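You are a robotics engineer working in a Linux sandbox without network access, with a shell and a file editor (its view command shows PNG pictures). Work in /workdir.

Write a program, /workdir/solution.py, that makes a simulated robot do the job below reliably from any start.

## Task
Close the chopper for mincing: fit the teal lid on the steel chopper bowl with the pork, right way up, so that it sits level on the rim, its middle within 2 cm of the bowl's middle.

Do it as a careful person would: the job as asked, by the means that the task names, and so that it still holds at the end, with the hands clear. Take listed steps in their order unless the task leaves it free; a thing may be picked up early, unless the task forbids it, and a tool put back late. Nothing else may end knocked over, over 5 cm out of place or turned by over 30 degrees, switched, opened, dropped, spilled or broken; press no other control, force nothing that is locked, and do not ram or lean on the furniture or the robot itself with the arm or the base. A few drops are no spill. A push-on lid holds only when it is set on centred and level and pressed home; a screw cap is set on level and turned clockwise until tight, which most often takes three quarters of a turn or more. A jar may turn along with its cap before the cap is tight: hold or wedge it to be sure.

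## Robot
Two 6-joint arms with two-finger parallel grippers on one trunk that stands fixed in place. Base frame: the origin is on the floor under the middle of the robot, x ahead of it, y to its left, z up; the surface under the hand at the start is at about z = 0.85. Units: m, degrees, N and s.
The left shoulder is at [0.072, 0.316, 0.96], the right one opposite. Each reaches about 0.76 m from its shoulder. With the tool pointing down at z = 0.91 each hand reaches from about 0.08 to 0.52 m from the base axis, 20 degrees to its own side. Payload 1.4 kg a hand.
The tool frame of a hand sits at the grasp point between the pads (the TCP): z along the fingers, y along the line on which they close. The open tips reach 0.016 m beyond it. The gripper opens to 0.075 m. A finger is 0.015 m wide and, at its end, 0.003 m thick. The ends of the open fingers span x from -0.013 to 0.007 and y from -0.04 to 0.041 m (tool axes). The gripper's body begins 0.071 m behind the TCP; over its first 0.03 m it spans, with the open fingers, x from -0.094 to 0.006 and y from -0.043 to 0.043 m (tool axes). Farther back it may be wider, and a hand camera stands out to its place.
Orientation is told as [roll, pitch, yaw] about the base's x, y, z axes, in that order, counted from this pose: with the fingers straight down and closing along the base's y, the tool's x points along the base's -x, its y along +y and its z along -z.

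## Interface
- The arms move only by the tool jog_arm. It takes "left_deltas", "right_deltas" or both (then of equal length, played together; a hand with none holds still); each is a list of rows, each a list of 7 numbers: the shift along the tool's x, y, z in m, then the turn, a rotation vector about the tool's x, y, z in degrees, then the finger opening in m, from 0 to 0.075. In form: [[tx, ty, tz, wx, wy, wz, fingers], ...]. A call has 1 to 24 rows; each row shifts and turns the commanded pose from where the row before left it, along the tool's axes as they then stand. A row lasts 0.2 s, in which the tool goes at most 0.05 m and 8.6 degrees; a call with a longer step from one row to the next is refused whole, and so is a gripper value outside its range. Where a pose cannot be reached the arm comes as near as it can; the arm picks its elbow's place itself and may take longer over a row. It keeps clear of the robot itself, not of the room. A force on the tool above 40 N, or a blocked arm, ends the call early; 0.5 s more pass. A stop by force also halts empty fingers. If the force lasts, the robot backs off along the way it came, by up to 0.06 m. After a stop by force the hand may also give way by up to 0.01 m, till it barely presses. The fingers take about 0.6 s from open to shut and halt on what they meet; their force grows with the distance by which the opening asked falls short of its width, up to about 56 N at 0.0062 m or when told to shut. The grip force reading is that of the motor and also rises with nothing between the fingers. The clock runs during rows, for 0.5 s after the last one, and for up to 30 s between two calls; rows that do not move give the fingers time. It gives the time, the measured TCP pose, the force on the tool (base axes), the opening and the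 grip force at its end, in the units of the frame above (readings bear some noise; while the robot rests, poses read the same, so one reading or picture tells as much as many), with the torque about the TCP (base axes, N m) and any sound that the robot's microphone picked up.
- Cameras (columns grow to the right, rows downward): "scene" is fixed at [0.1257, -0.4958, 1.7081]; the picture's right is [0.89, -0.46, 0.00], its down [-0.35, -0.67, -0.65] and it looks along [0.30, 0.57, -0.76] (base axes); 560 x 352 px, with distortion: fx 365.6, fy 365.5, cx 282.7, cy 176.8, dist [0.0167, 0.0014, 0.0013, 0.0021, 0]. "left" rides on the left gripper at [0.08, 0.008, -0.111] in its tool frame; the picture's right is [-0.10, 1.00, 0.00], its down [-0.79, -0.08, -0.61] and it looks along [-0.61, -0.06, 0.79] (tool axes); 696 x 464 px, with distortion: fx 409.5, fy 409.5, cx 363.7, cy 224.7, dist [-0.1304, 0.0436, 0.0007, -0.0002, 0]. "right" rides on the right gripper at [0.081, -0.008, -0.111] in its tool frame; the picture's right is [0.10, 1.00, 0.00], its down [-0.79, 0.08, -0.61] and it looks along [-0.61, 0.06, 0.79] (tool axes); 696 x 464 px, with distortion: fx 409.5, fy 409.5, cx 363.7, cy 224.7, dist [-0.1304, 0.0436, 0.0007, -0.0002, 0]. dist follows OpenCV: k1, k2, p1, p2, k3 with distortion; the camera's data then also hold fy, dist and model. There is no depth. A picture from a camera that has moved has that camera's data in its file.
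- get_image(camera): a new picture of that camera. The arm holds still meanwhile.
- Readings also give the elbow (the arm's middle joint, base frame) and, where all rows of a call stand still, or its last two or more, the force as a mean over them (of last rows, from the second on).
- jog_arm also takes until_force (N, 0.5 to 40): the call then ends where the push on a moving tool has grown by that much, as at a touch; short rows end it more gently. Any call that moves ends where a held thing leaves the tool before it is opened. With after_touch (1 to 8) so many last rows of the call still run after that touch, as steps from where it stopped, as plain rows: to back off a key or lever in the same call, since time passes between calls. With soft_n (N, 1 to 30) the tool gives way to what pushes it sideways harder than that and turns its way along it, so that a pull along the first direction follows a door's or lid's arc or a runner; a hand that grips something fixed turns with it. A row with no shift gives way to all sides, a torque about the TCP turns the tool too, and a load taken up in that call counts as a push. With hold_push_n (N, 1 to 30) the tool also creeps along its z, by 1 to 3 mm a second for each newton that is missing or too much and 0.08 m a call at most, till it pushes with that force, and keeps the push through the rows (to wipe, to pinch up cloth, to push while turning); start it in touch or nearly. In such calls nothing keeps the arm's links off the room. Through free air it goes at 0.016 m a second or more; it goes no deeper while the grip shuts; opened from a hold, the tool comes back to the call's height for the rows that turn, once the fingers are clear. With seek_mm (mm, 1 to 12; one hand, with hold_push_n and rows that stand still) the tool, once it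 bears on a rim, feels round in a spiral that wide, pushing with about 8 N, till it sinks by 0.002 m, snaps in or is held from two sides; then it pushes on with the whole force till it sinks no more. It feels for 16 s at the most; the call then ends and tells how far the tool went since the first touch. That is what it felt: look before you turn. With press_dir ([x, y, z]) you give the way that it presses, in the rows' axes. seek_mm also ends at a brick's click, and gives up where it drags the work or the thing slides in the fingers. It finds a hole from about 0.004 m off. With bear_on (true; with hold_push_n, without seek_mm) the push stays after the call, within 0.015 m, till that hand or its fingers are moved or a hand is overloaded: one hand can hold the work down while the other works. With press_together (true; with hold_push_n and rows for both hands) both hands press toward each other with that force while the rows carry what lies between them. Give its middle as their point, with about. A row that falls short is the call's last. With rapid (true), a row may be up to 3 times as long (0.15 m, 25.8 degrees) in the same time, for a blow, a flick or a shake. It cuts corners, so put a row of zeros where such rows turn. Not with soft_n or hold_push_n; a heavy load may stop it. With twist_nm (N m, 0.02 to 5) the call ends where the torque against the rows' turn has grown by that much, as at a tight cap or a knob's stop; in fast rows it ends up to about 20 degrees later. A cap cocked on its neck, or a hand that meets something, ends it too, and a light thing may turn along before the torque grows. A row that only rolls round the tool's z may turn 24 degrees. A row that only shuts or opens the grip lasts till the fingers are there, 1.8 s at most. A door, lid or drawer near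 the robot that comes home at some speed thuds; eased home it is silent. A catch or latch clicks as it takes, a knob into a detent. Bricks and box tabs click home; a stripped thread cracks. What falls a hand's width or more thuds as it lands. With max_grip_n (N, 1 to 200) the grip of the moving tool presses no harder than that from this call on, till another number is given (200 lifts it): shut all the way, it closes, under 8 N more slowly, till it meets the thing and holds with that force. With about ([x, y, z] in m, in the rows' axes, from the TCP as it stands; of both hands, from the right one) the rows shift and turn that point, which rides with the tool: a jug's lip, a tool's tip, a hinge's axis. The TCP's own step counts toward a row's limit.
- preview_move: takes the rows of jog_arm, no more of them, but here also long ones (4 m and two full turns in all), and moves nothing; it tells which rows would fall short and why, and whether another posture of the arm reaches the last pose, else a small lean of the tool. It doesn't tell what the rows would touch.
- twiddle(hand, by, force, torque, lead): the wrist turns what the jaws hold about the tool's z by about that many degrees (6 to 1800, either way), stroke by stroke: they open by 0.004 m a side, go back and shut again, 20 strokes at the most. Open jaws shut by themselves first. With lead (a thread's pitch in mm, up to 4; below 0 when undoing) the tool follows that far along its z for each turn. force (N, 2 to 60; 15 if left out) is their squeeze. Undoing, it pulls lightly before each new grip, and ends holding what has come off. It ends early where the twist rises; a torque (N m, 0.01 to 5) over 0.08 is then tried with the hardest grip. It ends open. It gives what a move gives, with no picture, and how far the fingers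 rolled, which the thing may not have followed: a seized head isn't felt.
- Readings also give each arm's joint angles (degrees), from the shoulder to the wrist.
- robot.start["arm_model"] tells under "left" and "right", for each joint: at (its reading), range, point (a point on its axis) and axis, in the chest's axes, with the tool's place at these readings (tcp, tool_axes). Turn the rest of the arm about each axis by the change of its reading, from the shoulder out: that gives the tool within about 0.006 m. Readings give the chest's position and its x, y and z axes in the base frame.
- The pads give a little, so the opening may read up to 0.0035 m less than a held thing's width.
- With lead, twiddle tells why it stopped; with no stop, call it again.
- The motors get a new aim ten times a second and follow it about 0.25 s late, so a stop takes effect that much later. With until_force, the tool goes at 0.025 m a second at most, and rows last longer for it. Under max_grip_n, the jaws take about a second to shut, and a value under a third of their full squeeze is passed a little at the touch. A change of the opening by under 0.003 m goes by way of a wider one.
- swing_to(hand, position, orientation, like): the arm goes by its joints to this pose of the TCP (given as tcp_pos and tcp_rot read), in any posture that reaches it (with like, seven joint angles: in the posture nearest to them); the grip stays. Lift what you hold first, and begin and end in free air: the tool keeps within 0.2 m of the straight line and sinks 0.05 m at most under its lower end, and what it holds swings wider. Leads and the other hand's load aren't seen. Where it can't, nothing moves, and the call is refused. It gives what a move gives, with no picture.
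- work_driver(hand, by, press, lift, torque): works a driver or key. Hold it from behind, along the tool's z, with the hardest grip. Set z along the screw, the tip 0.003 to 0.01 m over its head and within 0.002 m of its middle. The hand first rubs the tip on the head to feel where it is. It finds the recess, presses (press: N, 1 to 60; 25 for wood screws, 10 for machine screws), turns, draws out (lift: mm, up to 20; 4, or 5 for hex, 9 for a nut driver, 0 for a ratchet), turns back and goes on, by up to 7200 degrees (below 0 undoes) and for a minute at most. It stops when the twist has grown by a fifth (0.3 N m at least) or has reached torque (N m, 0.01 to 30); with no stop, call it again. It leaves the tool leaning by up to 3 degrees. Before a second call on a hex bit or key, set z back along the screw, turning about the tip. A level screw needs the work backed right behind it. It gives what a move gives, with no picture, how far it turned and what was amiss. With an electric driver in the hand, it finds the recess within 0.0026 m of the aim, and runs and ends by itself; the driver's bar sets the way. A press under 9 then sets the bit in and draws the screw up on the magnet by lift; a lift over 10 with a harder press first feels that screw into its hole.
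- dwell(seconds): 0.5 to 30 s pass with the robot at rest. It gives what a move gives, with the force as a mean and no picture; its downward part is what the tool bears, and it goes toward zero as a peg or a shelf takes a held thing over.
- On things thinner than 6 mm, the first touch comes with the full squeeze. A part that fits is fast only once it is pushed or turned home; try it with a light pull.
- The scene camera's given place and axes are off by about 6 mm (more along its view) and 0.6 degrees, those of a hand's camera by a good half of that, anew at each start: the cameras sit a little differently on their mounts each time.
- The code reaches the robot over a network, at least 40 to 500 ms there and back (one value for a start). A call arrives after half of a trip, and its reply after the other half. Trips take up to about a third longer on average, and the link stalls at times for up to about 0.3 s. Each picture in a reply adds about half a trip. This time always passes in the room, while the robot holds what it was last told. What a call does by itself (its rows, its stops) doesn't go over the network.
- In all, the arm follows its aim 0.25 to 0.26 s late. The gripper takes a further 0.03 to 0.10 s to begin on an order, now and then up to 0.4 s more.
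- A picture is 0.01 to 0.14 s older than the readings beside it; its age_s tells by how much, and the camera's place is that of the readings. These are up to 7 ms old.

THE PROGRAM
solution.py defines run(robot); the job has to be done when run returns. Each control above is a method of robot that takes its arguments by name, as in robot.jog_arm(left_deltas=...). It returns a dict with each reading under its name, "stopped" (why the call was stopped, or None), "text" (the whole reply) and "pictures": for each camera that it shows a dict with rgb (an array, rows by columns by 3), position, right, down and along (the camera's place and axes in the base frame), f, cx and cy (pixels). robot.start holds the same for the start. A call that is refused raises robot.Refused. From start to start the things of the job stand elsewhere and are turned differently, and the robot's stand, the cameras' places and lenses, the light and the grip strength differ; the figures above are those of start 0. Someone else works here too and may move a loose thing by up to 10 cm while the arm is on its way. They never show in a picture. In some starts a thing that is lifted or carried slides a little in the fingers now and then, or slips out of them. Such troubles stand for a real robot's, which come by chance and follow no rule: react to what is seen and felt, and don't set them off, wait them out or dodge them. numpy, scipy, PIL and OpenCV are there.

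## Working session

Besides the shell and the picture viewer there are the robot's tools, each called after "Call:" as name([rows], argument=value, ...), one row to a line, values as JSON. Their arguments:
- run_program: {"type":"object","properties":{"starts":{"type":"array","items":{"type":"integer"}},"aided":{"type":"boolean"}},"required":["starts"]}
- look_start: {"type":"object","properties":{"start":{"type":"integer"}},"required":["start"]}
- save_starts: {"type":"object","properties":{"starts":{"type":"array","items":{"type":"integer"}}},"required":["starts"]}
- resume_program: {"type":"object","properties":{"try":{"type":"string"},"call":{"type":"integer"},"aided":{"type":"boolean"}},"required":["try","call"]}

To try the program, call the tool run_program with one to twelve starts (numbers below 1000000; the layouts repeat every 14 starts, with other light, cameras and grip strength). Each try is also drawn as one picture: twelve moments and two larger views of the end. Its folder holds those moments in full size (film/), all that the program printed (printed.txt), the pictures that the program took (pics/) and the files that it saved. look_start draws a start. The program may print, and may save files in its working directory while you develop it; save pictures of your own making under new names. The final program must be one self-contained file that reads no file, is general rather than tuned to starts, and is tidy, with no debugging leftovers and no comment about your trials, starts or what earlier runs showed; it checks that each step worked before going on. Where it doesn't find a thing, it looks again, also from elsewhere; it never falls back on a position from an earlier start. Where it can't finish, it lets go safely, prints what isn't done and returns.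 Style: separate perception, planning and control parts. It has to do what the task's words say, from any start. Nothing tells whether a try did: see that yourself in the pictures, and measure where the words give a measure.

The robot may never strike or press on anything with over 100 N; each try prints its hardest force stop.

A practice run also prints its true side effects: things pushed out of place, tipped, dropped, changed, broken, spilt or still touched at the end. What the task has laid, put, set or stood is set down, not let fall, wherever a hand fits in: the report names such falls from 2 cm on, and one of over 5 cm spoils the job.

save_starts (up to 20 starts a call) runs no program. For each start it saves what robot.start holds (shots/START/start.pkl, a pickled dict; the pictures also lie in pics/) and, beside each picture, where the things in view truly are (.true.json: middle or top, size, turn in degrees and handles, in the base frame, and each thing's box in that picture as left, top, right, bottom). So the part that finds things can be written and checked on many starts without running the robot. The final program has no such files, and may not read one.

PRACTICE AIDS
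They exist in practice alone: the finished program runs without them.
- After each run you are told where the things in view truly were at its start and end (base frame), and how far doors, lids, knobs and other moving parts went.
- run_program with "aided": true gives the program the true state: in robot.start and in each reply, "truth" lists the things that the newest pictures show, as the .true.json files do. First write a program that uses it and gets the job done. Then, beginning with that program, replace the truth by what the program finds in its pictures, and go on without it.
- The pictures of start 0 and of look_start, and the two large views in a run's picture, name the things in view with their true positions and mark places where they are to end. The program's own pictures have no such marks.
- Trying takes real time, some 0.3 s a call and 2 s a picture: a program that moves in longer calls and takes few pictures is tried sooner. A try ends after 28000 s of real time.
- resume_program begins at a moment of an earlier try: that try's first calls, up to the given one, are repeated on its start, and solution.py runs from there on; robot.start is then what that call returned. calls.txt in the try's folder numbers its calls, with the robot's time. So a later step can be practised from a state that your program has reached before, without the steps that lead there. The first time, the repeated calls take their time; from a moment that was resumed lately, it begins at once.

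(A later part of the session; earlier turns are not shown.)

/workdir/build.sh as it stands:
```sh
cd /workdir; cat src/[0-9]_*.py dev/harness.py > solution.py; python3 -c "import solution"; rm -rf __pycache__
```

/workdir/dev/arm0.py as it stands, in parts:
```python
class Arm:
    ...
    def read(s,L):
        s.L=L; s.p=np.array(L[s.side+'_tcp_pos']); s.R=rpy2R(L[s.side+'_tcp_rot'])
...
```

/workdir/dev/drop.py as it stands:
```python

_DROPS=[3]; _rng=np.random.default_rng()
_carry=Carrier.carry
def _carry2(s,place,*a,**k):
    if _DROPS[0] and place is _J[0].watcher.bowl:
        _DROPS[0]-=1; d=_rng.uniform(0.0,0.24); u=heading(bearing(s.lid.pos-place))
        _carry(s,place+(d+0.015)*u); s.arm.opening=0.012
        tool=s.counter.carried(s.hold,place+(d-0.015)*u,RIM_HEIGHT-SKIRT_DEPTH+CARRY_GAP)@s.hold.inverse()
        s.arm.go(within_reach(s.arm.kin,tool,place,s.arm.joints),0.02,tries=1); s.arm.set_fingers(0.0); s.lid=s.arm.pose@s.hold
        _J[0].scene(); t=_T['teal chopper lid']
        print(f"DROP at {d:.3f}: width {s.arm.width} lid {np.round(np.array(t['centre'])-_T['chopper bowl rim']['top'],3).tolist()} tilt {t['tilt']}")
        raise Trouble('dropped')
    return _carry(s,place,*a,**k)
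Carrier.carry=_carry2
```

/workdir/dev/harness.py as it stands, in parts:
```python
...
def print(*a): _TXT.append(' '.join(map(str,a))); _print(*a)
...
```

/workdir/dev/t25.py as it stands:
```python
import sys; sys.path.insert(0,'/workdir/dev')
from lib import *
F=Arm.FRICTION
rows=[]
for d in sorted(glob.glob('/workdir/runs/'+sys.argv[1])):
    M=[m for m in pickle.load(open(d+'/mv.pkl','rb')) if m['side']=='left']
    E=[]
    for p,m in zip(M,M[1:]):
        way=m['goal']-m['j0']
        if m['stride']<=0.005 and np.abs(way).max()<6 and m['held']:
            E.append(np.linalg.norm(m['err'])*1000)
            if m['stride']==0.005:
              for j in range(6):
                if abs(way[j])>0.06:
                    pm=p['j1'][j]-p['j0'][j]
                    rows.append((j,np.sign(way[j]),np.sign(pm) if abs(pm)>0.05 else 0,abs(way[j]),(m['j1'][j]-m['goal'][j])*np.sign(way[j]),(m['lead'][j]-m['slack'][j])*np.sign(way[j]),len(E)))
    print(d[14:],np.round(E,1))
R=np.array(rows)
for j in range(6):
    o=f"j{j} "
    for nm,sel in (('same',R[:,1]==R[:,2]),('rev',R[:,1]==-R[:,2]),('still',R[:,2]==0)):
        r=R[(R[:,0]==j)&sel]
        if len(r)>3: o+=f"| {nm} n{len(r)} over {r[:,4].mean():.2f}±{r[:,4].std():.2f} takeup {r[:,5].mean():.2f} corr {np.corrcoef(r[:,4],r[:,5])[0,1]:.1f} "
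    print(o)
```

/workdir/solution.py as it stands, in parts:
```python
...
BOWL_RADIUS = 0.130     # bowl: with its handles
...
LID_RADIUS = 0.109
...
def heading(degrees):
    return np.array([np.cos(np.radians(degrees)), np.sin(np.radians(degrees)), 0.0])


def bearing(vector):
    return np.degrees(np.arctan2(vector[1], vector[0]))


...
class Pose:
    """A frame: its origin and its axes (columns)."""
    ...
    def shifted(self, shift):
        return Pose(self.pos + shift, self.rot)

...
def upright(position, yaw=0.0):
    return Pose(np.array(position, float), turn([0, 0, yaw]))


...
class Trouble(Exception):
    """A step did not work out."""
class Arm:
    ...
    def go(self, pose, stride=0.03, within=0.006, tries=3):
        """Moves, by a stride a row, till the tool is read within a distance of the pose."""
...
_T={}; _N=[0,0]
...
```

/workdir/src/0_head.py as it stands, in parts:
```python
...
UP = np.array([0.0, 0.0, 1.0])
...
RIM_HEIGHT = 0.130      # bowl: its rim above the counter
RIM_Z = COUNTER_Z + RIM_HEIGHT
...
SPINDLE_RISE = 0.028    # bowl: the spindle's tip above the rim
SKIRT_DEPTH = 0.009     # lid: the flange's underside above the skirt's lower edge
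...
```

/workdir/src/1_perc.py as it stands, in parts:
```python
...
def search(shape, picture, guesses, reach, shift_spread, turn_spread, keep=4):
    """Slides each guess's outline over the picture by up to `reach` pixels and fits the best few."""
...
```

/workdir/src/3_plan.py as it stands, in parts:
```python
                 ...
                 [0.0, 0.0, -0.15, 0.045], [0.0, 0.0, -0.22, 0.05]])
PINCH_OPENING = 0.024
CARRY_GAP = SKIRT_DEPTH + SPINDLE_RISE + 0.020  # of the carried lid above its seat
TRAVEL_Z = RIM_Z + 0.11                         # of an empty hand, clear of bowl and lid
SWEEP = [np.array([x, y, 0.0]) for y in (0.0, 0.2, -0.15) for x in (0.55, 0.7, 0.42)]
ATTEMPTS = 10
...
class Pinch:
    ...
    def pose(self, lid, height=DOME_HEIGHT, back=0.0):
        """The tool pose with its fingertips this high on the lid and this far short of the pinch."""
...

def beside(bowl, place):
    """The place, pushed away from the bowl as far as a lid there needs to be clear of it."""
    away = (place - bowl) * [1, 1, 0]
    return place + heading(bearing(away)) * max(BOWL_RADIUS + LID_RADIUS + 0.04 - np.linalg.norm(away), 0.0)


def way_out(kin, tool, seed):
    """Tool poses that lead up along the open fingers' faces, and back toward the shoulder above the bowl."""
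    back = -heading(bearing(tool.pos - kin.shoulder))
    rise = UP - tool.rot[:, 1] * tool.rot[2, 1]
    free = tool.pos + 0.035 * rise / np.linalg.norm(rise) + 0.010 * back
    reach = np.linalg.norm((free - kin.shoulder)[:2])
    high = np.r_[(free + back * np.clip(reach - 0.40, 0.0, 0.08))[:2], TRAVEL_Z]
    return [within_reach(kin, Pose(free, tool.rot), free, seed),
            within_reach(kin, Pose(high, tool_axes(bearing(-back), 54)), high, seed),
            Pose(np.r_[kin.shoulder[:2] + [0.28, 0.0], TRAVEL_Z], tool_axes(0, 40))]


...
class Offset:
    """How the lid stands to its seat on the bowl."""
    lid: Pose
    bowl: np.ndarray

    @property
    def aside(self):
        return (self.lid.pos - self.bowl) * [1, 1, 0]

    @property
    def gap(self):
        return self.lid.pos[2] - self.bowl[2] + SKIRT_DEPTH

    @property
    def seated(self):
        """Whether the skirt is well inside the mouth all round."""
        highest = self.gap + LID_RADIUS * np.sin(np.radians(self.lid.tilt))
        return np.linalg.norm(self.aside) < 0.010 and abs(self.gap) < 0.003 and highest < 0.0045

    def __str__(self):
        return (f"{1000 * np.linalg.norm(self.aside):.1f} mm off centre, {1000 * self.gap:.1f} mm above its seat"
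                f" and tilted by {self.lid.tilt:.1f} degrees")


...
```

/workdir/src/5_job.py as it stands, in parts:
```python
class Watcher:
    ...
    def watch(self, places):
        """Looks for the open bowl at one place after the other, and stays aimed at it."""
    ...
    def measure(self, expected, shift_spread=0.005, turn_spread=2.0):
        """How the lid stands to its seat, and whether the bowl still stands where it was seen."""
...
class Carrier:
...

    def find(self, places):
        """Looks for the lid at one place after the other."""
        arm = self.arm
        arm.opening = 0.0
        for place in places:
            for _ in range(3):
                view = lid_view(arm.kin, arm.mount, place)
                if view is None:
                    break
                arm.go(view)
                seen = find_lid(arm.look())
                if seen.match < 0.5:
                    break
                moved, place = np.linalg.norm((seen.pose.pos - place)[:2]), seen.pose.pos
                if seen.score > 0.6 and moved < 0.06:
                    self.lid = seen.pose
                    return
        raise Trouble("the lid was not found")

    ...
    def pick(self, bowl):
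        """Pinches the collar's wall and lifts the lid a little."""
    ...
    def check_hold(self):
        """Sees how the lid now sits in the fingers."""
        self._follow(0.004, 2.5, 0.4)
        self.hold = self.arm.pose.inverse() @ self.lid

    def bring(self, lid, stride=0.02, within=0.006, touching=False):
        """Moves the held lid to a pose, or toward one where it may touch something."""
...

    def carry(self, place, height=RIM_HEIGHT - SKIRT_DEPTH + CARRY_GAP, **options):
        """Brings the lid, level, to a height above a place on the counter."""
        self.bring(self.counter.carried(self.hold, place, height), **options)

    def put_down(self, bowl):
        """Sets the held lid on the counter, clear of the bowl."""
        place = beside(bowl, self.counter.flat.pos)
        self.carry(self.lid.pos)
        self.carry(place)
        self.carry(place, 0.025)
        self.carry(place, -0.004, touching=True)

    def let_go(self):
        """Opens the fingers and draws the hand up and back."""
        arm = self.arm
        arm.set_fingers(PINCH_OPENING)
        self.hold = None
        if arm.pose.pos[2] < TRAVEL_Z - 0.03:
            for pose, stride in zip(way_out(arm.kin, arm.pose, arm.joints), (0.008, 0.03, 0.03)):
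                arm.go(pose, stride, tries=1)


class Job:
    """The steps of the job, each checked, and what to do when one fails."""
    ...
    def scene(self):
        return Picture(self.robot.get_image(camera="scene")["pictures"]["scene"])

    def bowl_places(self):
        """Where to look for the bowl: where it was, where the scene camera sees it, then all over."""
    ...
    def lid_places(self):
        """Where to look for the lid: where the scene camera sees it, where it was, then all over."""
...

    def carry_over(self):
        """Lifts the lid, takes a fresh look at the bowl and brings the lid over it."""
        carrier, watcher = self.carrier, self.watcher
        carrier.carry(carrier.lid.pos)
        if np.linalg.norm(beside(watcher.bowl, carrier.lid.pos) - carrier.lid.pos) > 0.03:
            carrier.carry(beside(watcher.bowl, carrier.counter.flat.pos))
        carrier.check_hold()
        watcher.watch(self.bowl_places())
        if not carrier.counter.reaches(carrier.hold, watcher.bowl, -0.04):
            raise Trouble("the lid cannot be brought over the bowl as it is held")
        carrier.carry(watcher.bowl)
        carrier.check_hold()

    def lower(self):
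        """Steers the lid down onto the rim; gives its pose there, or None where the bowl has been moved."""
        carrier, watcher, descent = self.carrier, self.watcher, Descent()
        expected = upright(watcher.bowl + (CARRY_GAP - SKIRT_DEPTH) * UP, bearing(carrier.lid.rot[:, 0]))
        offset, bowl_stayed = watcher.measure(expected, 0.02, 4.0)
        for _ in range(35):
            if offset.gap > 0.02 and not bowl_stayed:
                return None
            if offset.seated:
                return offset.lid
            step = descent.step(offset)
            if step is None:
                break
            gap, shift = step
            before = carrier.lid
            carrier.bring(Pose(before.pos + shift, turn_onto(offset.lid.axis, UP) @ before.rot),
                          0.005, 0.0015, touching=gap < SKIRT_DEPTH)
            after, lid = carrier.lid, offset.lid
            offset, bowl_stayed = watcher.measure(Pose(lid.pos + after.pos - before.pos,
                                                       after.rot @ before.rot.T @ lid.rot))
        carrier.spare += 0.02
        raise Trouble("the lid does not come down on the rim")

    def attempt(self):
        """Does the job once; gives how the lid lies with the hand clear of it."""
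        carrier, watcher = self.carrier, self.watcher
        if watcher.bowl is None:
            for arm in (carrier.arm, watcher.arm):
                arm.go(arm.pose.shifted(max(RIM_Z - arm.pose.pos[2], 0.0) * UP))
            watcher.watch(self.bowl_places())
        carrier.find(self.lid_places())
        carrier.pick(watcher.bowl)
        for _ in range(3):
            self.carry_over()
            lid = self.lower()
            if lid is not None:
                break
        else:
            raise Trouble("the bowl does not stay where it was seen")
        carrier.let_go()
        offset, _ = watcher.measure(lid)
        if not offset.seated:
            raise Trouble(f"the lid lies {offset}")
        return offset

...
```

View /workdir/v/m.png

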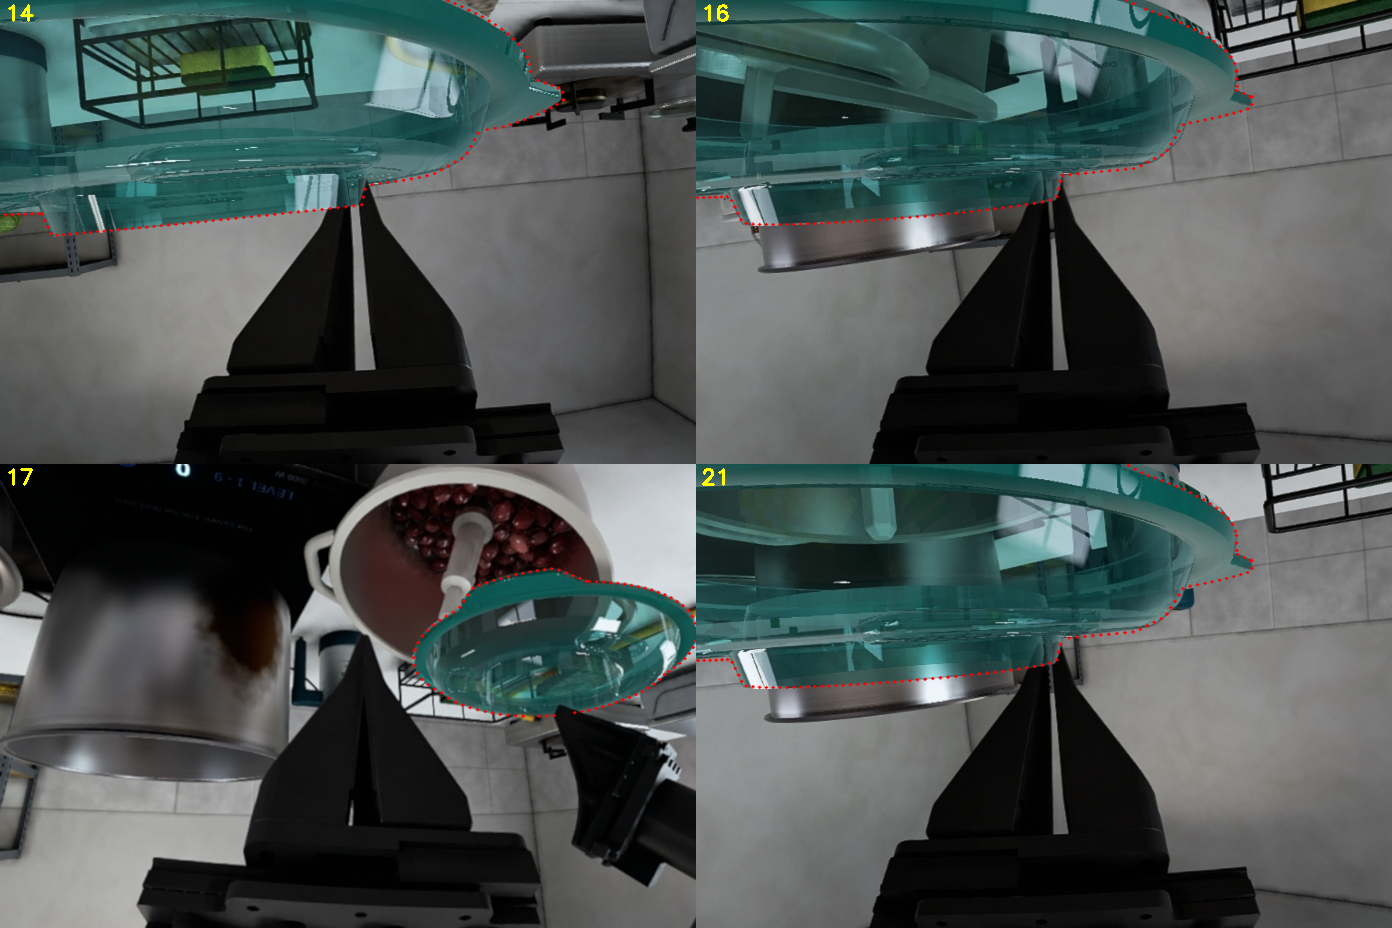

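```bash
cd /workdir; python3 - <<'E'
p='src/3_plan.py'; s=open(p).read()
s=s.replace('''CARRY_GAP = SKIRT_DEPTH + SPINDLE_RISE + 0.020  # of the carried lid above its seat
TRAVEL_Z = RIM_Z + 0.11                         # of an empty hand, clear of bowl and lid
''','''CARRY_HEIGHT = RIM_HEIGHT + SPINDLE_RISE + 0.050    # of the lid on its way, with room for a slide in the fingers
HOVER_HEIGHT = RIM_HEIGHT + SPINDLE_RISE + 0.020    # of the lid over the bowl, where it is first measured
TRAVEL_Z = RIM_Z + 0.11                             # of an empty hand, clear of bowl and lid
''')
open(p,'w').write(s)
p='src/5_job.py'; s=open(p).read()
s=s.replace("height=RIM_HEIGHT - SKIRT_DEPTH + CARRY_GAP","height=CARRY_HEIGHT")
s=s.replace('''        carrier.carry(watcher.bowl)
        carrier.check_hold()
''','''        carrier.carry(watcher.bowl)
        carrier.check_hold()
        carrier.carry(watcher.bowl, HOVER_HEIGHT, stride=0.01)
''')
s=s.replace("watcher.bowl + (CARRY_GAP - SKIRT_DEPTH) * UP","watcher.bowl + (HOVER_HEIGHT - RIM_HEIGHT) * UP")
s=s.replace("if offset.gap > 0.02 and not bowl_stayed","if offset.gap > 0.03 and not bowl_stayed")
open(p,'w').write(s)
p='dev/drop.py'; s=open(p).read(); s=s.replace("RIM_HEIGHT-SKIRT_DEPTH+CARRY_GAP","CARRY_HEIGHT"); open(p,'w').write(s)
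E
grep -n CARRY_GAP src/*; sh build.sh
```

```text
(no output)
```

Call:
run_program(starts=[75,25,33,44,51,52,66,23], aided=true)

```text
start 75: the program ran to its end; ended at 82 s after 62 calls; force stops 0; side effects: none; picture: runs/018_start75/film.png
truly, at the start (base frame, m): teal chopper lid middle [0.625, 0.291, 0.871], turned -90.0 degrees; chopper bowl rim top [0.581, -0.019, 0.98], turned -90.0 degrees; cooker less key middle [0.603, -0.322, 0.91], slid to -0.0 (shut 0.0, open 0.002); white chopper spindle middle [0.581, -0.019, 0.931], turned -90.0 degrees; steel chopper bowl middle [0.581, -0.019, 0.916], turned -66.0 degrees; black induction cooker middle [0.757, -0.277, 0.88], turned -90.0 degrees; yellow gas hose middle [0.69, 0.504, 0.827]; orange gas valve middle [0.113, 0.388, 0.655], turned to 0.0 degrees (shut 0.0, open 180.0); top left drawer unit drawer middle [0.732, -0.125, 0.721], slid to 0.0 (shut 0.0, open 0.495); steel stock pot middle [0.805, -0.276, 1.005], turned -90.0 degrees; shallow steel pan middle [0.738, -0.548, 0.896], turned -90.0 degrees; cereal bowl middle [0.642, 0.315, 0.524], turned -98.0 degrees
truly, at the end (base frame, m): teal chopper lid middle [0.582, -0.018, 0.992], turned -117.0 degrees; chopper bowl rim top [0.581, -0.019, 0.98], turned -90.0 degrees; cooker less key middle [0.603, -0.322, 0.91], slid to -0.0 (shut 0.0, open 0.002); steel chopper bowl middle [0.581, -0.019, 0.916], turned -66.0 degrees; cooker more key middle [0.603, -0.353, 0.91], slid to -0.0 (shut 0.0, open 0.002); white chopper spindle middle [0.581, -0.019, 0.931], turned -90.0 degrees; steel stock pot middle [0.805, -0.276, 1.005], turned -90.0 degrees; black induction cooker middle [0.757, -0.277, 0.88], turned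 -90.0 degrees
truly, parts that move: cooker less key slides from 0 (shut) to 2 (open) mm: -0 at the start, -0 to -0 on the way, -0 at the end; orange gas valve turns from 0 (shut) to 180 (open) degrees: 0 at the start, 0 to 0 on the way, 0 at the end; top left drawer unit drawer slides from 0 (shut) to 495 (open) mm: 0 at the start, 0 to 0 on the way, 0 at the end; cooker more key slides from 0 (shut) to 2 (open) mm: -0 at the start, -0 to -0 on the way, -0 at the end; pulse key slides from 0 (shut) to 3 (open) mm: -0 at the start, -0 to -0 on the way, -0 at the end; round middle key slides from 0 (shut) to 3 (open) mm: -0 at the start, -0 to -0 on the way, -0 at the end; crescent key slides from 0 (shut) to 3 (open) mm: -0 at the start, -0 to -0 on the way, -0 at the end
The chopper is closed: the lid lies 1.2 mm off centre, -0.1 mm above its seat and tilted by 0.7 degrees.

start 25: the program ran to its end; ended at 95 s after 58 calls; force stops 0; side effects: none; picture: runs/018_start25/film.png
truly, at the start (base frame, m): teal chopper lid middle [0.597, 0.286, 0.871], turned -90.0 degrees; chopper bowl rim top [0.581, -0.019, 0.98], turned -90.0 degrees; white chopper spindle middle [0.581, -0.019, 0.931], turned -90.0 degrees; steel chopper bowl middle [0.581, -0.019, 0.916], turned -66.0 degrees; orange gas valve middle [0.113, 0.388, 0.655], turned to 0.0 degrees (shut 0.0, open 180.0); black induction cooker middle [0.757, -0.277, 0.88], turned -90.0 degrees; top left drawer unit drawer middle [0.732, -0.125, 0.721], slid to 0.0 (shut 0.0, open 0.495); shallow steel pan middle [0.738, -0.548, 0.896], turned -90.0 degrees; steel stock pot middle [0.805, -0.276, 1.005], turned -90.0 degrees; domed steel lid middle [0.738, -0.548, 0.963], turned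 -90.0 degrees; yellow gas hose middle [0.69, 0.504, 0.827]
truly, at the end (base frame, m): teal chopper lid middle [0.583, -0.019, 0.992], turned -127.0 degrees; chopper bowl rim top [0.581, -0.019, 0.98], turned -90.0 degrees; steel chopper bowl middle [0.581, -0.019, 0.916], turned -66.0 degrees; white chopper spindle middle [0.581, -0.019, 0.931], turned -90.0 degrees; cooker less key middle [0.603, -0.322, 0.91], slid to -0.0 (shut 0.0, open 0.002); cooker more key middle [0.603, -0.353, 0.91], slid to -0.0 (shut 0.0, open 0.002); cooker power key middle [0.603, -0.386, 0.91], slid to -0.0 (shut 0.0, open 0.002); steel stock pot middle [0.805, -0.276, 1.005], turned -90.0 degrees; black induction cooker middle [0.757, -0.277, 0.88], turned -90.0 degrees
truly, parts that move: orange gas valve turns from 0 (shut) to 180 (open) degrees: 0 at the start, 0 to 0 on the way, 0 at the end; top left drawer unit drawer slides from 0 (shut) to 495 (open) mm: 0 at the start, 0 to 0 on the way, 0 at the end; cooker less key slides from 0 (shut) to 2 (open) mm: -0 at the start, -0 to -0 on the way, -0 at the end; cooker more key slides from 0 (shut) to 2 (open) mm: -0 at the start, -0 to -0 on the way, -0 at the end; cooker power key slides from 0 (shut) to 2 (open) mm: -0 at the start, -0 to -0 on the way, -0 at the end; pulse key slides from 0 (shut) to 3 (open) mm: -0 at the start, -0 to -0 on the way, -0 at the end; crescent key slides from 0 (shut) to 3 (open) mm: -0 at the start, -0 to -0 on the way, -0 at the end; interlock pin slides from 0 (shut) to 5 (open) mm: -0 at the start, -0 to -0 on the way, -0 at the end
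The chopper is closed: the lid lies 1.1 mm off centre, 1.0 mm above its seat and tilted by 0.4 degrees.

start 33: the program ran to its end; ended at 99 s after 62 calls; force stops 0; side effects: none; picture: runs/018_start33/film.png
truly, at the start (base frame, m): teal chopper lid middle [0.625, 0.291, 0.871], turned -90.0 degrees; chopper bowl rim top [0.581, -0.019, 0.98], turned -90.0 degrees; cooker less key middle [0.603, -0.322, 0.91], slid to -0.0 (shut 0.0, open 0.002); cooker more key middle [0.603, -0.353, 0.91], slid to -0.0 (shut 0.0, open 0.002); cooker power key middle [0.603, -0.386, 0.91], slid to -0.0 (shut 0.0, open 0.002); white chopper spindle middle [0.581, -0.019, 0.931], turned -90.0 degrees; steel chopper bowl middle [0.581, -0.019, 0.916], turned -66.0 degrees; black induction cooker middle [0.757, -0.277, 0.88], turned -90.0 degrees; yellow gas hose middle [0.69, 0.504, 0.827]; top left drawer unit drawer middle [0.732, -0.125, 0.721], slid to 0.0 (shut 0.0, open 0.495); steel stock pot middle [0.805, -0.276, 1.005], turned -90.0 degrees; shallow steel pan middle [0.738, -0.548, 0.896], turned -90.0 degrees; domed steel lid middle [0.738, -0.548, 0.963], turned -90.0 degrees; cereal bowl middle [0.642, 0.315, 0.524], turned -98.0 degrees
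truly, at the end (base frame, m): teal chopper lid middle [0.582, -0.018, 0.992], turned -118.0 degrees; chopper bowl rim top [0.581, -0.019, 0.98], turned -90.0 degrees; cooker less key middle [0.603, -0.322, 0.91], slid to -0.0 (shut 0.0, open 0.002); steel chopper bowl middle [0.581, -0.019, 0.916], turned -66.0 degrees; white chopper spindle middle [0.581, -0.019, 0.931], turned -90.0 degrees; cooker more key middle [0.603, -0.353, 0.91], slid to -0.0 (shut 0.0, open 0.002); cooker power key middle [0.603, -0.386, 0.91], slid to -0.0 (shut 0.0, open 0.002); steel stock pot middle [0.805, -0.276, 1.005], turned -90.0 degrees; black induction cooker middle [0.757, -0.277, 0.88], turned -90.0 degrees
truly, parts that move: cooker less key slides from 0 (shut) to 2 (open) mm: -0 at the start, -0 to -0 on the way, -0 at the end; cooker more key slides from 0 (shut) to 2 (open) mm: -0 at the start, -0 to -0 on the way, -0 at the end; cooker power key slides from 0 (shut) to 2 (open) mm: -0 at the start, -0 to -0 on the way, -0 at the end; top left drawer unit drawer slides from 0 (shut) to 495 (open) mm: 0 at the start, 0 to 0 on the way, 0 at the end; pulse key slides from 0 (shut) to 3 (open) mm: -0 at the start, -0 to -0 on the way, -0 at the end; round middle key slides from 0 (shut) to 3 (open) mm: -0 at the start, -0 to -0 on the way, -0 at the end; crescent key slides from 0 (shut) to 3 (open) mm: -0 at the start, -0 to -0 on the way, -0 at the end; interlock pin slides from 0 (shut) to 5 (open) mm: -0 at the start, -0 to -0 on the way, -0 at the end
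The chopper is closed: the lid lies 0.9 mm off centre, 1.0 mm above its seat and tilted by 0.1 degrees.

start 44: the program ran to its end; ended at 84 s after 60 calls; force stops 0; side effects: none; picture: runs/018_start44/film.png
truly, at the start (base frame, m): teal chopper lid middle [0.528, 0.334, 0.871], turned -90.0 degrees; chopper bowl rim top [0.481, 0.031, 0.98], turned -90.0 degrees; cooker less key middle [0.503, -0.272, 0.91], slid to -0.0 (shut 0.0, open 0.002); black induction cooker middle [0.657, -0.227, 0.88], turned -90.0 degrees; shallow steel pan middle [0.638, -0.498, 0.896], turned -90.0 degrees; steel stock pot middle [0.705, -0.226, 1.005], turned -90.0 degrees; white chopper spindle middle [0.481, 0.031, 0.931], turned -90.0 degrees; steel chopper bowl middle [0.481, 0.031, 0.916], turned -66.0 degrees; orange gas valve middle [0.013, 0.438, 0.655], turned to 0.0 degrees (shut 0.0, open 180.0); yellow gas hose middle [0.59, 0.554, 0.827]; dark steel tray middle [0.655, -0.569, 0.858], turned -90.0 degrees; second left drawer unit drawer middle [0.632, -0.075, 0.579], slid to 0.0 (shut 0.0, open 0.495)
truly, at the end (base frame, m): teal chopper lid middle [0.482, 0.03, 0.992], turned -120.0 degrees; chopper bowl rim top [0.481, 0.031, 0.98], turned -90.0 degrees; steel chopper bowl middle [0.481, 0.031, 0.916], turned -66.0 degrees; white chopper spindle middle [0.481, 0.031, 0.931], turned -90.0 degrees; steel stock pot middle [0.705, -0.226, 1.005], turned -90.0 degrees; black induction cooker middle [0.657, -0.227, 0.88], turned -90.0 degrees; yellow gas hose middle [0.59, 0.554, 0.827]
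truly, parts that move: cooker less key slides from 0 (shut) to 2 (open) mm: -0 at the start, -0 to -0 on the way, -0 at the end; orange gas valve turns from 0 (shut) to 180 (open) degrees: 0 at the start, 0 to 0 on the way, 0 at the end; second left drawer unit drawer slides from 0 (shut) to 495 (open) mm: 0 at the start, 0 to 0 on the way, 0 at the end; pulse key slides from 0 (shut) to 3 (open) mm: -0 at the start, -0 to -0 on the way, -0 at the end; round middle key slides from 0 (shut) to 3 (open) mm: -0 at the start, -0 to -0 on the way, -0 at the end; crescent key slides from 0 (shut) to 3 (open) mm: -0 at the start, -0 to -0 on the way, -0 at the end; interlock pin slides from 0 (shut) to 5 (open) mm: -0 at the start, -0 to -0 on the way, -0 at the end
Trouble: the lid is not where it was.
The chopper is closed: the lid lies 2.2 mm off centre, 0.1 mm above its seat and tilted by 0.3 degrees.

start 51: the program ran to its end; ended at 88 s after 59 calls; force stops 0; side effects: none; picture: runs/018_start51/film.png
truly, at the start (base frame, m): teal chopper lid middle [0.608, 0.388, 0.871], turned -90.0 degrees; chopper bowl rim top [0.581, 0.081, 0.98], turned -90.0 degrees; orange gas valve middle [0.113, 0.488, 0.655], turned to 0.0 degrees (shut 0.0, open 180.0); shallow steel pan middle [0.738, -0.448, 0.896], turned -90.0 degrees; domed steel lid middle [0.738, -0.448, 0.963], turned -90.0 degrees; black induction cooker middle [0.757, -0.177, 0.88], turned -90.0 degrees; dark steel tray middle [0.755, -0.519, 0.858], turned -90.0 degrees; white chopper spindle middle [0.581, 0.081, 0.931], turned -90.0 degrees; steel chopper bowl middle [0.581, 0.081, 0.916], turned -66.0 degrees; dark red dishcloth middle [0.667, -0.632, 0.86], its own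 corners [[0.606, -0.567, 0.857], [0.605, -0.692, 0.857], [0.61, -0.695, 0.863], [0.609, -0.57, 0.863]], 52% lying open; steel stock pot middle [0.805, -0.176, 1.005], turned -90.0 degrees
truly, at the end (base frame, m): teal chopper lid middle [0.582, 0.081, 0.992], turned -120.0 degrees; chopper bowl rim top [0.581, 0.081, 0.98], turned -90.0 degrees; steel chopper bowl middle [0.581, 0.081, 0.916], turned -66.0 degrees; white chopper spindle middle [0.581, 0.081, 0.931], turned -90.0 degrees; steel stock pot middle [0.805, -0.176, 1.005], turned -90.0 degrees; black induction cooker middle [0.757, -0.177, 0.88], turned -90.0 degrees; domed steel lid middle [0.738, -0.448, 0.963], turned -90.0 degrees
truly, parts that move: orange gas valve turns from 0 (shut) to 180 (open) degrees: 0 at the start, 0 to 0 on the way, 0 at the end; pulse key slides from 0 (shut) to 3 (open) mm: -0 at the start, -0 to -0 on the way, -0 at the end; round middle key slides from 0 (shut) to 3 (open) mm: -0 at the start, -0 to -0 on the way, -0 at the end; crescent key slides from 0 (shut) to 3 (open) mm: -0 at the start, -0 to -0 on the way, -0 at the end; top left drawer unit drawer slides from 0 (shut) to 495 (open) mm: 0 at the start, 0 to 0 on the way, 0 at the end
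The chopper is closed: the lid lies 2.1 mm off centre, 0.3 mm above its seat and tilted by 0.6 degrees.

start 52: the program ran to its end; ended at 82 s after 58 calls; force stops 0; side effects: none; picture: runs/018_start52/film.png
truly, at the start (base frame, m): teal chopper lid middle [0.579, 0.347, 0.871], turned -90.0 degrees; chopper bowl rim top [0.531, 0.031, 0.98], turned -90.0 degrees; black induction cooker middle [0.707, -0.227, 0.88], turned -90.0 degrees; orange gas valve middle [0.063, 0.438, 0.655], turned to 0.0 degrees (shut 0.0, open 180.0); shallow steel pan middle [0.688, -0.498, 0.896], turned -90.0 degrees; white chopper spindle middle [0.531, 0.031, 0.931], turned -90.0 degrees; steel chopper bowl middle [0.531, 0.031, 0.916], turned -66.0 degrees; domed steel lid middle [0.688, -0.498, 0.963], turned -90.0 degrees; steel stock pot middle [0.755, -0.226, 1.005], turned -90.0 degrees; top left drawer unit drawer middle [0.682, -0.075, 0.721], slid to 0.0 (shut 0.0, open 0.495); yellow gas hose middle [0.64, 0.554, 0.827]; dark steel tray middle [0.705, -0.569, 0.858], turned -90.0 degrees; dark red dishcloth middle [0.617, -0.682, 0.86], its own corners [[0.556, -0.617, 0.857], [0.555, -0.742, 0.857], [0.56, -0.745, 0.863], [0.559, -0.62, 0.863]], 52% lying open
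truly, at the end (base frame, m): teal chopper lid middle [0.531, 0.03, 0.992], turned -122.0 degrees; chopper bowl rim top [0.531, 0.031, 0.98], turned -90.0 degrees; steel chopper bowl middle [0.531, 0.031, 0.916], turned -66.0 degrees; white chopper spindle middle [0.531, 0.031, 0.931], turned -90.0 degrees; steel stock pot middle [0.755, -0.226, 1.005], turned -90.0 degrees; black induction cooker middle [0.707, -0.227, 0.88], turned -90.0 degrees
truly, parts that move: orange gas valve turns from 0 (shut) to 180 (open) degrees: 0 at the start, 0 to 0 on the way, 0 at the end; top left drawer unit drawer slides from 0 (shut) to 495 (open) mm: 0 at the start, 0 to 0 on the way, 0 at the end; pulse key slides from 0 (shut) to 3 (open) mm: -0 at the start, -0 to -0 on the way, -0 at the end; round middle key slides from 0 (shut) to 3 (open) mm: -0 at the start, -0 to -0 on the way, -0 at the end; crescent key slides from 0 (shut) to 3 (open) mm: -0 at the start, -0 to -0 on the way, -0 at the end; interlock pin slides from 0 (shut) to 5 (open) mm: -0 at the start, -0 to -0 on the way, -0 at the end
The chopper is closed: the lid lies 1.7 mm off centre, -0.7 mm above its seat and tilted by 0.6 degrees.

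start 66: the program ran to its end; ended at 104 s after 62 calls; force stops 0; side effects: none; picture: runs/018_start66/film.png
truly, at the start (base frame, m): teal chopper lid middle [0.579, 0.347, 0.871], turned -90.0 degrees; chopper bowl rim top [0.531, 0.031, 0.98], turned -90.0 degrees; black induction cooker middle [0.707, -0.227, 0.88], turned -90.0 degrees; shallow steel pan middle [0.688, -0.498, 0.896], turned -90.0 degrees; domed steel lid middle [0.688, -0.498, 0.963], turned -90.0 degrees; white chopper spindle middle [0.531, 0.031, 0.931], turned -90.0 degrees; steel chopper bowl middle [0.531, 0.031, 0.916], turned -66.0 degrees; steel stock pot middle [0.755, -0.226, 1.005], turned -90.0 degrees; top left drawer unit drawer middle [0.682, -0.075, 0.721], slid to 0.0 (shut 0.0, open 0.495); yellow gas hose middle [0.64, 0.554, 0.827]; dark steel tray middle [0.705, -0.569, 0.858], turned -90.0 degrees
truly, at the end (base frame, m): teal chopper lid middle [0.53, 0.03, 0.992], turned -124.0 degrees; chopper bowl rim top [0.531, 0.031, 0.98], turned -90.0 degrees; steel chopper bowl middle [0.531, 0.031, 0.916], turned -66.0 degrees; white chopper spindle middle [0.531, 0.031, 0.931], turned -90.0 degrees; steel stock pot middle [0.755, -0.226, 1.005], turned -90.0 degrees; black induction cooker middle [0.707, -0.227, 0.88], turned -90.0 degrees
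truly, parts that move: top left drawer unit drawer slides from 0 (shut) to 495 (open) mm: 0 at the start, 0 to 0 on the way, 0 at the end; orange gas valve turns from 0 (shut) to 180 (open) degrees: 0 at the start, 0 to 0 on the way, 0 at the end; pulse key slides from 0 (shut) to 3 (open) mm: -0 at the start, -0 to -0 on the way, -0 at the end; round middle key slides from 0 (shut) to 3 (open) mm: -0 at the start, -0 to -0 on the way, -0 at the end; crescent key slides from 0 (shut) to 3 (open) mm: -0 at the start, -0 to -0 on the way, -0 at the end
The chopper is closed: the lid lies 0.4 mm off centre, -1.1 mm above its seat and tilted by 0.7 degrees.

start 23: the program ran to its end; ended at 127 s after 89 calls; force stops 0; side effects: none; picture: runs/018_start23/film.png
truly, at the start (base frame, m): teal chopper lid middle [0.608, 0.388, 0.871], turned -90.0 degrees; chopper bowl rim top [0.581, 0.081, 0.98], turned -90.0 degrees; orange gas valve middle [0.113, 0.488, 0.655], turned to 0.0 degrees (shut 0.0, open 180.0); shallow steel pan middle [0.738, -0.448, 0.896], turned -90.0 degrees; domed steel lid middle [0.738, -0.448, 0.963], turned -90.0 degrees; black induction cooker middle [0.757, -0.177, 0.88], turned -90.0 degrees; dark steel tray middle [0.755, -0.519, 0.858], turned -90.0 degrees; white chopper spindle middle [0.581, 0.081, 0.931], turned -90.0 degrees; steel chopper bowl middle [0.581, 0.081, 0.916], turned -66.0 degrees; dark red dishcloth middle [0.667, -0.632, 0.86], its own corners [[0.606, -0.567, 0.857], [0.605, -0.692, 0.857], [0.61, -0.695, 0.863], [0.609, -0.57, 0.863]], 52% lying open; steel stock pot middle [0.805, -0.176, 1.005], turned -90.0 degrees
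truly, at the end (base frame, m): teal chopper lid middle [0.582, 0.082, 0.992], turned -121.0 degrees; chopper bowl rim top [0.581, 0.081, 0.98], turned -90.0 degrees; steel chopper bowl middle [0.581, 0.081, 0.916], turned -66.0 degrees; white chopper spindle middle [0.581, 0.081, 0.931], turned -90.0 degrees; steel stock pot middle [0.805, -0.176, 1.005], turned -90.0 degrees; black induction cooker middle [0.757, -0.177, 0.88], turned -90.0 degrees; domed steel lid middle [0.738, -0.448, 0.963], turned -90.0 degrees
truly, parts that move: orange gas valve turns from 0 (shut) to 180 (open) degrees: 0 at the start, 0 to 0 on the way, 0 at the end; pulse key slides from 0 (shut) to 3 (open) mm: -0 at the start, -0 to -0 on the way, -0 at the end; round middle key slides from 0 (shut) to 3 (open) mm: -0 at the start, -0 to -0 on the way, -0 at the end; crescent key slides from 0 (shut) to 3 (open) mm: -0 at the start, -0 to -0 on the way, -0 at the end; interlock pin slides from 0 (shut) to 5 (open) mm: -0 at the start, -0 to -0 on the way, -0 at the end
   !! 34 48.5 stopped in row 9 (left hand): the held thing left the tool; the commanded pose is now the measured one []
Trouble: stopped in row 9 (left hand): the held thing left the tool; the commanded pose is now the measured one.
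The chopper is closed: the lid lies 0.8 mm off centre, 0.1 mm above its seat and tilted by 1.0 degrees.
```

```bash
cd /workdir; sed -n 4,16p runs/018_start44/dbg.txt | cut -c1-150; cat > dev/t29.py <<'E'
import sys,re,glob,collections,numpy as np
S=collections.defaultdict(list)
for f in sorted(x for a in sys.argv[1:] for x in glob.glob('/workdir/runs/'+a+'/dbg.txt')):
    k=0;r=0
    for l in open(f):
        m=re.match(r'\[(\d+)/.*?\] (\w) (\w+) v([\d.]+) m([\d.]+)',l)
        if not m: continue
        i,cam,fn,v,mt=m.groups(); key=cam+' '+fn
        if key=='l find_lid': k=0;r=0
        if key=='l follow_lid': k+=1; key+=f' {min(k,4)}'
        if key=='r follow_lid':
            r+=1; key+=f' {min(r,2)}'; o=np.array(re.search(r'off \[([^]]*)\]',l).group(1).split(),float)
            if o[2]>30: S['wall'].append((float(re.search(r'wall ([-\d.]+)',l).group(1)),1,f[14:-8]+':'+i))
        S[key].append((float(mt),float(v),f[14:-8]+':'+i))
for k,v in sorted(S.items()):
    v.sort(); print(k,len(v),'med',np.median([x[0] for x in v]),'minview',min(x[1] for x in v),[(x[0],x[2]) for x in v[:4]])
E
python3 dev/t29.py '01[78]*' '012_start1?' '011*'; for s in 75 25 33 44 51 52 66 23; do echo $s $(grep -h " r follow_lid" runs/018_start${s}/dbg.txt | sed 's/.*off \(\[[^]]*\]\).*/\1/' | tr -s ' '); done; python3 dev/t25.py '018*' | tail -6
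```

```text
[3/9 13s] l find_lid v1.00 m1.00 [526. 344. 836.] [ 2.2 -1.7] TRUE ([0.528, 0.334, 0.871], 0)
PINCH Pinch(yaw=np.float64(11.555774397202871), lean=54)
[4/12 19s] l follow_lid v1.00 m0.17 [542. 334. 853.] [-4.5  0.1] tip r100.1 z56.1 w0.0242 TRUE ([0.47, 0.274, 0.871], 0)
Trouble: the lid is not where it was.
[5/17 26s] s find_lid v1.00 m1.00 [458. 269. 853.] [-0.  -0.1] TRUE ([0.47, 0.274, 0.871], 0)
[6/19 29s] l find_lid v1.00 m0.99 [470. 283. 842.] [ 1.5 -1.7] TRUE ([0.47, 0.274, 0.871], 0)
PINCH Pinch(yaw=np.float64(4.607782711600055), lean=54)
[7/22 35s] l follow_lid v0.92 m0.92 [474. 281. 845.] [ 1.4 -1.6] tip r92.6 z58.6 w0.0239 TRUE ([0.47, 0.274, 0.871], 0)
[8/24 37s] l follow_lid v0.47 m0.92 [474. 280. 847.] [ 1.4 -1.9] tip r50.8 z52.0 w0.0239 TRUE ([0.47, 0.274, 0.871], 0)
[9/32 47s] l follow_lid v0.48 m0.72 [474. 279. 846.] [ 1.9 -2. ] tip r50.8 z29.9 w0.0239 TRUE ([0.47, 0.274, 0.871], 0)
[10/36 53s] l follow_lid v0.49 m0.68 [480. 283. 874.] [ 2.3 -1.2] tip r46.6 z30.0 w0.005 TRUE ([0.476, 0.279, 0.898], 1)
[11/40 58s] l follow_lid v0.49 m0.74 [ 479.  282. 1060.] [ 1.1 -1.7] tip r47.0 z29.6 w0.005 TRUE ([0.474, 0.278, 1.084], 1)
[12/41 58s] r find_bowl v1.00 m1.00 [479.  26. 978.] [ 2.7 -1.1] TRUE [0.481, 0.031, 0.98]
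l find_lid 44 med 0.98 minview 0.0 [(0.0, '011_start0:3'), (0.0, '011_start8:4'), (0.83, '012_start15:9'), (0.93, '018_start52:4')]
l follow_lid 1 38 med 0.915 minview 0.49 [(0.17, '018_start44:4'), (0.82, '017_start71:5'), (0.84, '017_start60:5'), (0.85, '018_start23:5')]
l follow_lid 2 37 med 0.92 minview 0.46 [(0.87, '012_start15:13'), (0.87, '012_start15:19'), (0.88, '012_start15:6'), (0.89, '011_start1:6')]
l follow_lid 3 37 med 0.74 minview 0.46 [(0.62, '012_start14:6'), (0.62, '011_start13:6'), (0.63, '018_start52:7'), (0.64, '012_start16:6')]
l follow_lid 4 97 med 0.74 minview 0.46 [(0.59, '011_start8:9'), (0.6, '017_start60:8'), (0.6, '017_start75:13'), (0.62, '011_start13:7')]
r find_bowl 79 med 0.98 minview 0.92 [(0.91, '017_start53:1'), (0.91, '017_start75:19'), (0.92, '018_start33:1'), (0.94, '012_start19:1')]
r follow_lid 1 30 med 0.825 minview 0.95 [(0.71, '011_start1:12'), (0.74, '011_start12:12'), (0.74, '018_start51:12'), (0.77, '011_start13:11')]
r follow_lid 2 204 med 0.89 minview 0.85 [(0.74, '011_start12:13'), (0.74, '017_start74:12'), (0.74, '018_start51:13'), (0.75, '012_start16:12')]
s find_bowl 30 med 1.0 minview 1.0 [(0.73, '018_start33:0'), (0.8, '018_start23:0'), (0.82, '017_start39:0'), (0.97, '018_start52:0')]
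s find_lid 39 med 1.0 minview 0.0 [(0.0, '018_start33:2'), (0.53, '011_start8:3'), (0.59, '018_start25:3'), (0.62, '017_start39:2')]
wall 58 med 0.98 minview 1 [(0.22, '017_start75:17'), (0.89, '017_start75:23'), (0.93, '017_start75:22'), (0.94, '012_start16:12')]
75 [-16.9 16.4 49.4] [ 2.9 3.4 37.6] [-0.1 -0. 23.4] [-1.9 -4.3 15.6] [-0.1 0.5 16.1] [1.1 1.1 2.8] [ 1. 0.7 -0.1]
25 [-7.8 0.3 51.9] [ 0.6 0.5 41.3] [ 0.2 0.3 25.3] [ 0.6 0. 15.2] [0.3 0.3 3.8] [ 1. -0.3 1.3] [ 1. -0.3 1. ]
33 [-17.6 12.7 50.6] [ 0.6 2.5 40.8] [ 1.4 1. 24.3] [ 0.6 0.8 14.6] [ 0.3 -1.4 6.4] [ 0.8 -0. 1.4] [ 0.8 -0.3 1. ]
44 [ 5.1 -14. 52.8] [-0.3 -1.9 42.2] [ 0.5 -1.2 24. ] [-0.3 0.4 13.2] [0.6 0.4 4.9] [ 1.3 -1.8 0.2] [ 1.4 -1.7 0.1]
51 [ 15. -16. 49.8] [-0.2 -0.2 44.4] [ 1.5 1.7 24. ] [ 0.8 1.9 14.3] [ 0.3 0.2 14.2] [-0.8 0.2 3.7] [ 1.5 -0.2 1. ] [ 2. -0.5 0.3]
52 [ 5.5 -7. 50.4] [ 0.6 -1. 41. ] [ 0.2 -0.1 24.9] [-0.2 0.1 15.2] [-0. -0.3 3.3] [ 0.9 -0.6 0.4] [ 1.4 -1. -0.7]
66 [ 8.1 -13.3 53. ] [ 2.2 0.4 46.4] [ 0. -0.1 23.3] [ 0.8 1. 14. ] [0.8 1.2 5.9] [ 0.1 -0.4 0.4] [ 0. -0.4 -1.1]
23 [ 16.3 -20.2 50.9] [ 0.3 0.1 42.4] [ 0.9 -0.5 25.1] [-0.1 -0.3 14.1] [ 0.3 -0.2 3.2] [ 0.5 -0.7 1.3] [ 0.4 -0.7 0.1]
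j0 | same n12 over 0.00±0.06 takeup 0.00 corr nan | rev n11 over 0.08±0.10 takeup 0.23 corr 0.7 | still n5 over 0.03±0.07 takeup 0.10 corr 0.9 
j1 | same n19 over 0.02±0.22 takeup -0.00 corr nan | rev n8 over -0.05±0.21 takeup 1.36 corr -0.3 
j2 | same n20 over 0.07±0.55 takeup 0.04 corr -0.2 | rev n19 over 0.04±0.35 takeup 0.84 corr nan 
j3 | same n19 over 0.14±0.47 takeup 0.03 corr -0.2 | rev n17 over -0.09±0.25 takeup 0.60 corr -0.3 
j4 | same n9 over 0.06±0.17 takeup 0.00 corr nan | rev n14 over 0.04±0.17 takeup 0.24 corr -0.2 | still n5 over -0.03±0.13 takeup 0.10 corr 0.2 
j5 | same n12 over -0.05±0.13 takeup -0.00 corr 0.2 | rev n14 over 0.05±0.14 takeup 0.33 corr 0.0 
numpy/lib/_function_base_impl.py:3065: RuntimeWarning: invalid value encountered in divide
  c /= stddev[:, None]
numpy/lib/_function_base_impl.py:3066: RuntimeWarning: invalid value encountered in divide
  c /= stddev[None, :]
```

```bash
cd /workdir; python3 - <<'E'
p='src/3_plan.py'; s=open(p).read()
old=s[s.index("def beside(bowl, place):"):s.index("def way_out")]
new='''def beside(kin, bowl, place):
    """The place, drawn within easy reach and pushed away from the bowl as far as a lid needs to pass its handles."""
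    out = (place - kin.shoulder) * [1, 1, 0]
    place = place - heading(bearing(out)) * max(np.linalg.norm(out) - EASY_REACH, 0.0)
    away = (place - bowl) * [1, 1, 0]
    return place + heading(bearing(away)) * max(BOWL_RADIUS + LID_RADIUS + 0.045 - np.linalg.norm(away), 0.0)


'''
s=s.replace(old,new)
s=s.replace("PINCH_OPENING = 0.024\n","PINCH_OPENING = 0.024\nEASY_REACH = 0.59                                   # of the lid from the left shoulder\n")
open(p,'w').write(s)
p='src/5_job.py'; s=open(p).read()
old=s[s.index("    def put_down(self, bowl):"):s.index("    def let_go")]
new='''    def take_aside(self, bowl):
        """Brings the lid to its carrying height beside the bowl, by a way that is clear of the rim."""
        if self.low:
            place = beside(self.arm.kin, bowl, self.lid.pos)
            if np.linalg.norm(place - self.lid.pos) > 0.005:
                self.bring(Pose(place, self.lid.rot), 0.01)
        else:
            place = beside(self.arm.kin, bowl, self.counter.flat.pos)
            self.carry(self.lid.pos)
        self.carry(place)

    def put_down(self, bowl):
        """Sets the held lid on the counter, clear of the bowl."""
        if not self.low:
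            self.take_aside(bowl)
        place = self.lid.pos
        self.carry(place, 0.025)
        self.carry(place, -0.004, touching=True)

'''
s=s.replace(old,new)
s=s.replace('''    def find(self, places):''','''    @property
    def low(self):
        """Whether the lid is about level and just above the counter."""
        return self.lid.tilt < 15 and self.lid.pos[2] < self.counter.flat.pos[2] + 0.06

    def find(self, places):''')
s=s.replace('''        carrier.carry(carrier.lid.pos)
        if np.linalg.norm(beside(watcher.bowl, carrier.lid.pos) - carrier.lid.pos) > 0.03:
            carrier.carry(beside(watcher.bowl, carrier.counter.flat.pos))
''','''        carrier.take_aside(watcher.bowl)
''')
s=s.replace('''    def carry_over(self):''','''    def already_closed(self):
        """How the lid lies where it was found seated on the bowl, else None."""
        lid, bowl = self.carrier.lid, self.watcher.bowl
        if np.linalg.norm(lid.pos - bowl) > 0.07 or lid.tilt > 10:
            return None
        try:
            offset, _ = self.watcher.measure(upright(bowl - SKIRT_DEPTH * UP, bearing(lid.rot[:, 0])))
        except Trouble:
            return None
        return offset if offset.seated else None

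    def carry_over(self):''')
s=s.replace('''        carrier.find(self.lid_places())
        carrier.pick''','''        carrier.find(self.lid_places())
        offset = self.already_closed()
        if offset is not None:
            return offset
        carrier.pick''')
open(p,'w').write(s)
E
cat > dev/shift.py <<'E'

# practice only: the robot itself lays the lid at displaced places first, and at the end it pretends a failed check
_att=Job.attempt; _TODO=[None]; _END=[1]
def _att2(s):
    c,w=s.carrier,s.watcher
    if _TODO[0] is None:
        s.scene(); l=np.array(_T['teal chopper lid']['centre']); b=np.array(_T['chopper bowl rim']['top']); l[2]=b[2]=0
        near=lambda a,r=0.212: b+r*heading(a)
        if l[0]>0.64: _TODO[0]=[l+[0.1,0,0],near(75)]
        elif l[0]>0.60: _TODO[0]=[l+[0,0.07,0],near(90)]
        elif l[0]>0.55: _TODO[0]=[near(100)]
        else: _TODO[0]=[l+[-0.08,0.05,0],near(70)]
    while _TODO[0]:
        if w.bowl is None:
            for arm in (c.arm,w.arm): arm.go(arm.pose.shifted(max(RIM_Z-arm.pose.pos[2],0.0)*UP))
            w.watch(s.bowl_places())
        c.find(s.lid_places()); c.pick(w.bowl); c.take_aside(w.bowl); c.check_hold(); goal=_TODO[0][0]
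        err=(c.lid.pos-_T['teal chopper lid']['centre'])*[1,1,0]
        c.carry(c.lid.pos,0.03); c.carry(goal+err,0.03,stride=0.01); c.put_down(w.bowl); c.let_go(); _TODO[0].pop(0); s.scene()
        print('LAID',_T['teal chopper lid']['centre'],_T['teal chopper lid']['tilt'],'bowl',_T['chopper bowl rim']['top']); c.counter=None; c.lid=None
    r=_att(s)
    if _END[0]: _END[0]=0; raise Trouble('pretended')
    return r
Job.attempt=_att2
E
sh build.sh; cat dev/shift.py >> solution.py
```

```text
(no output)
```

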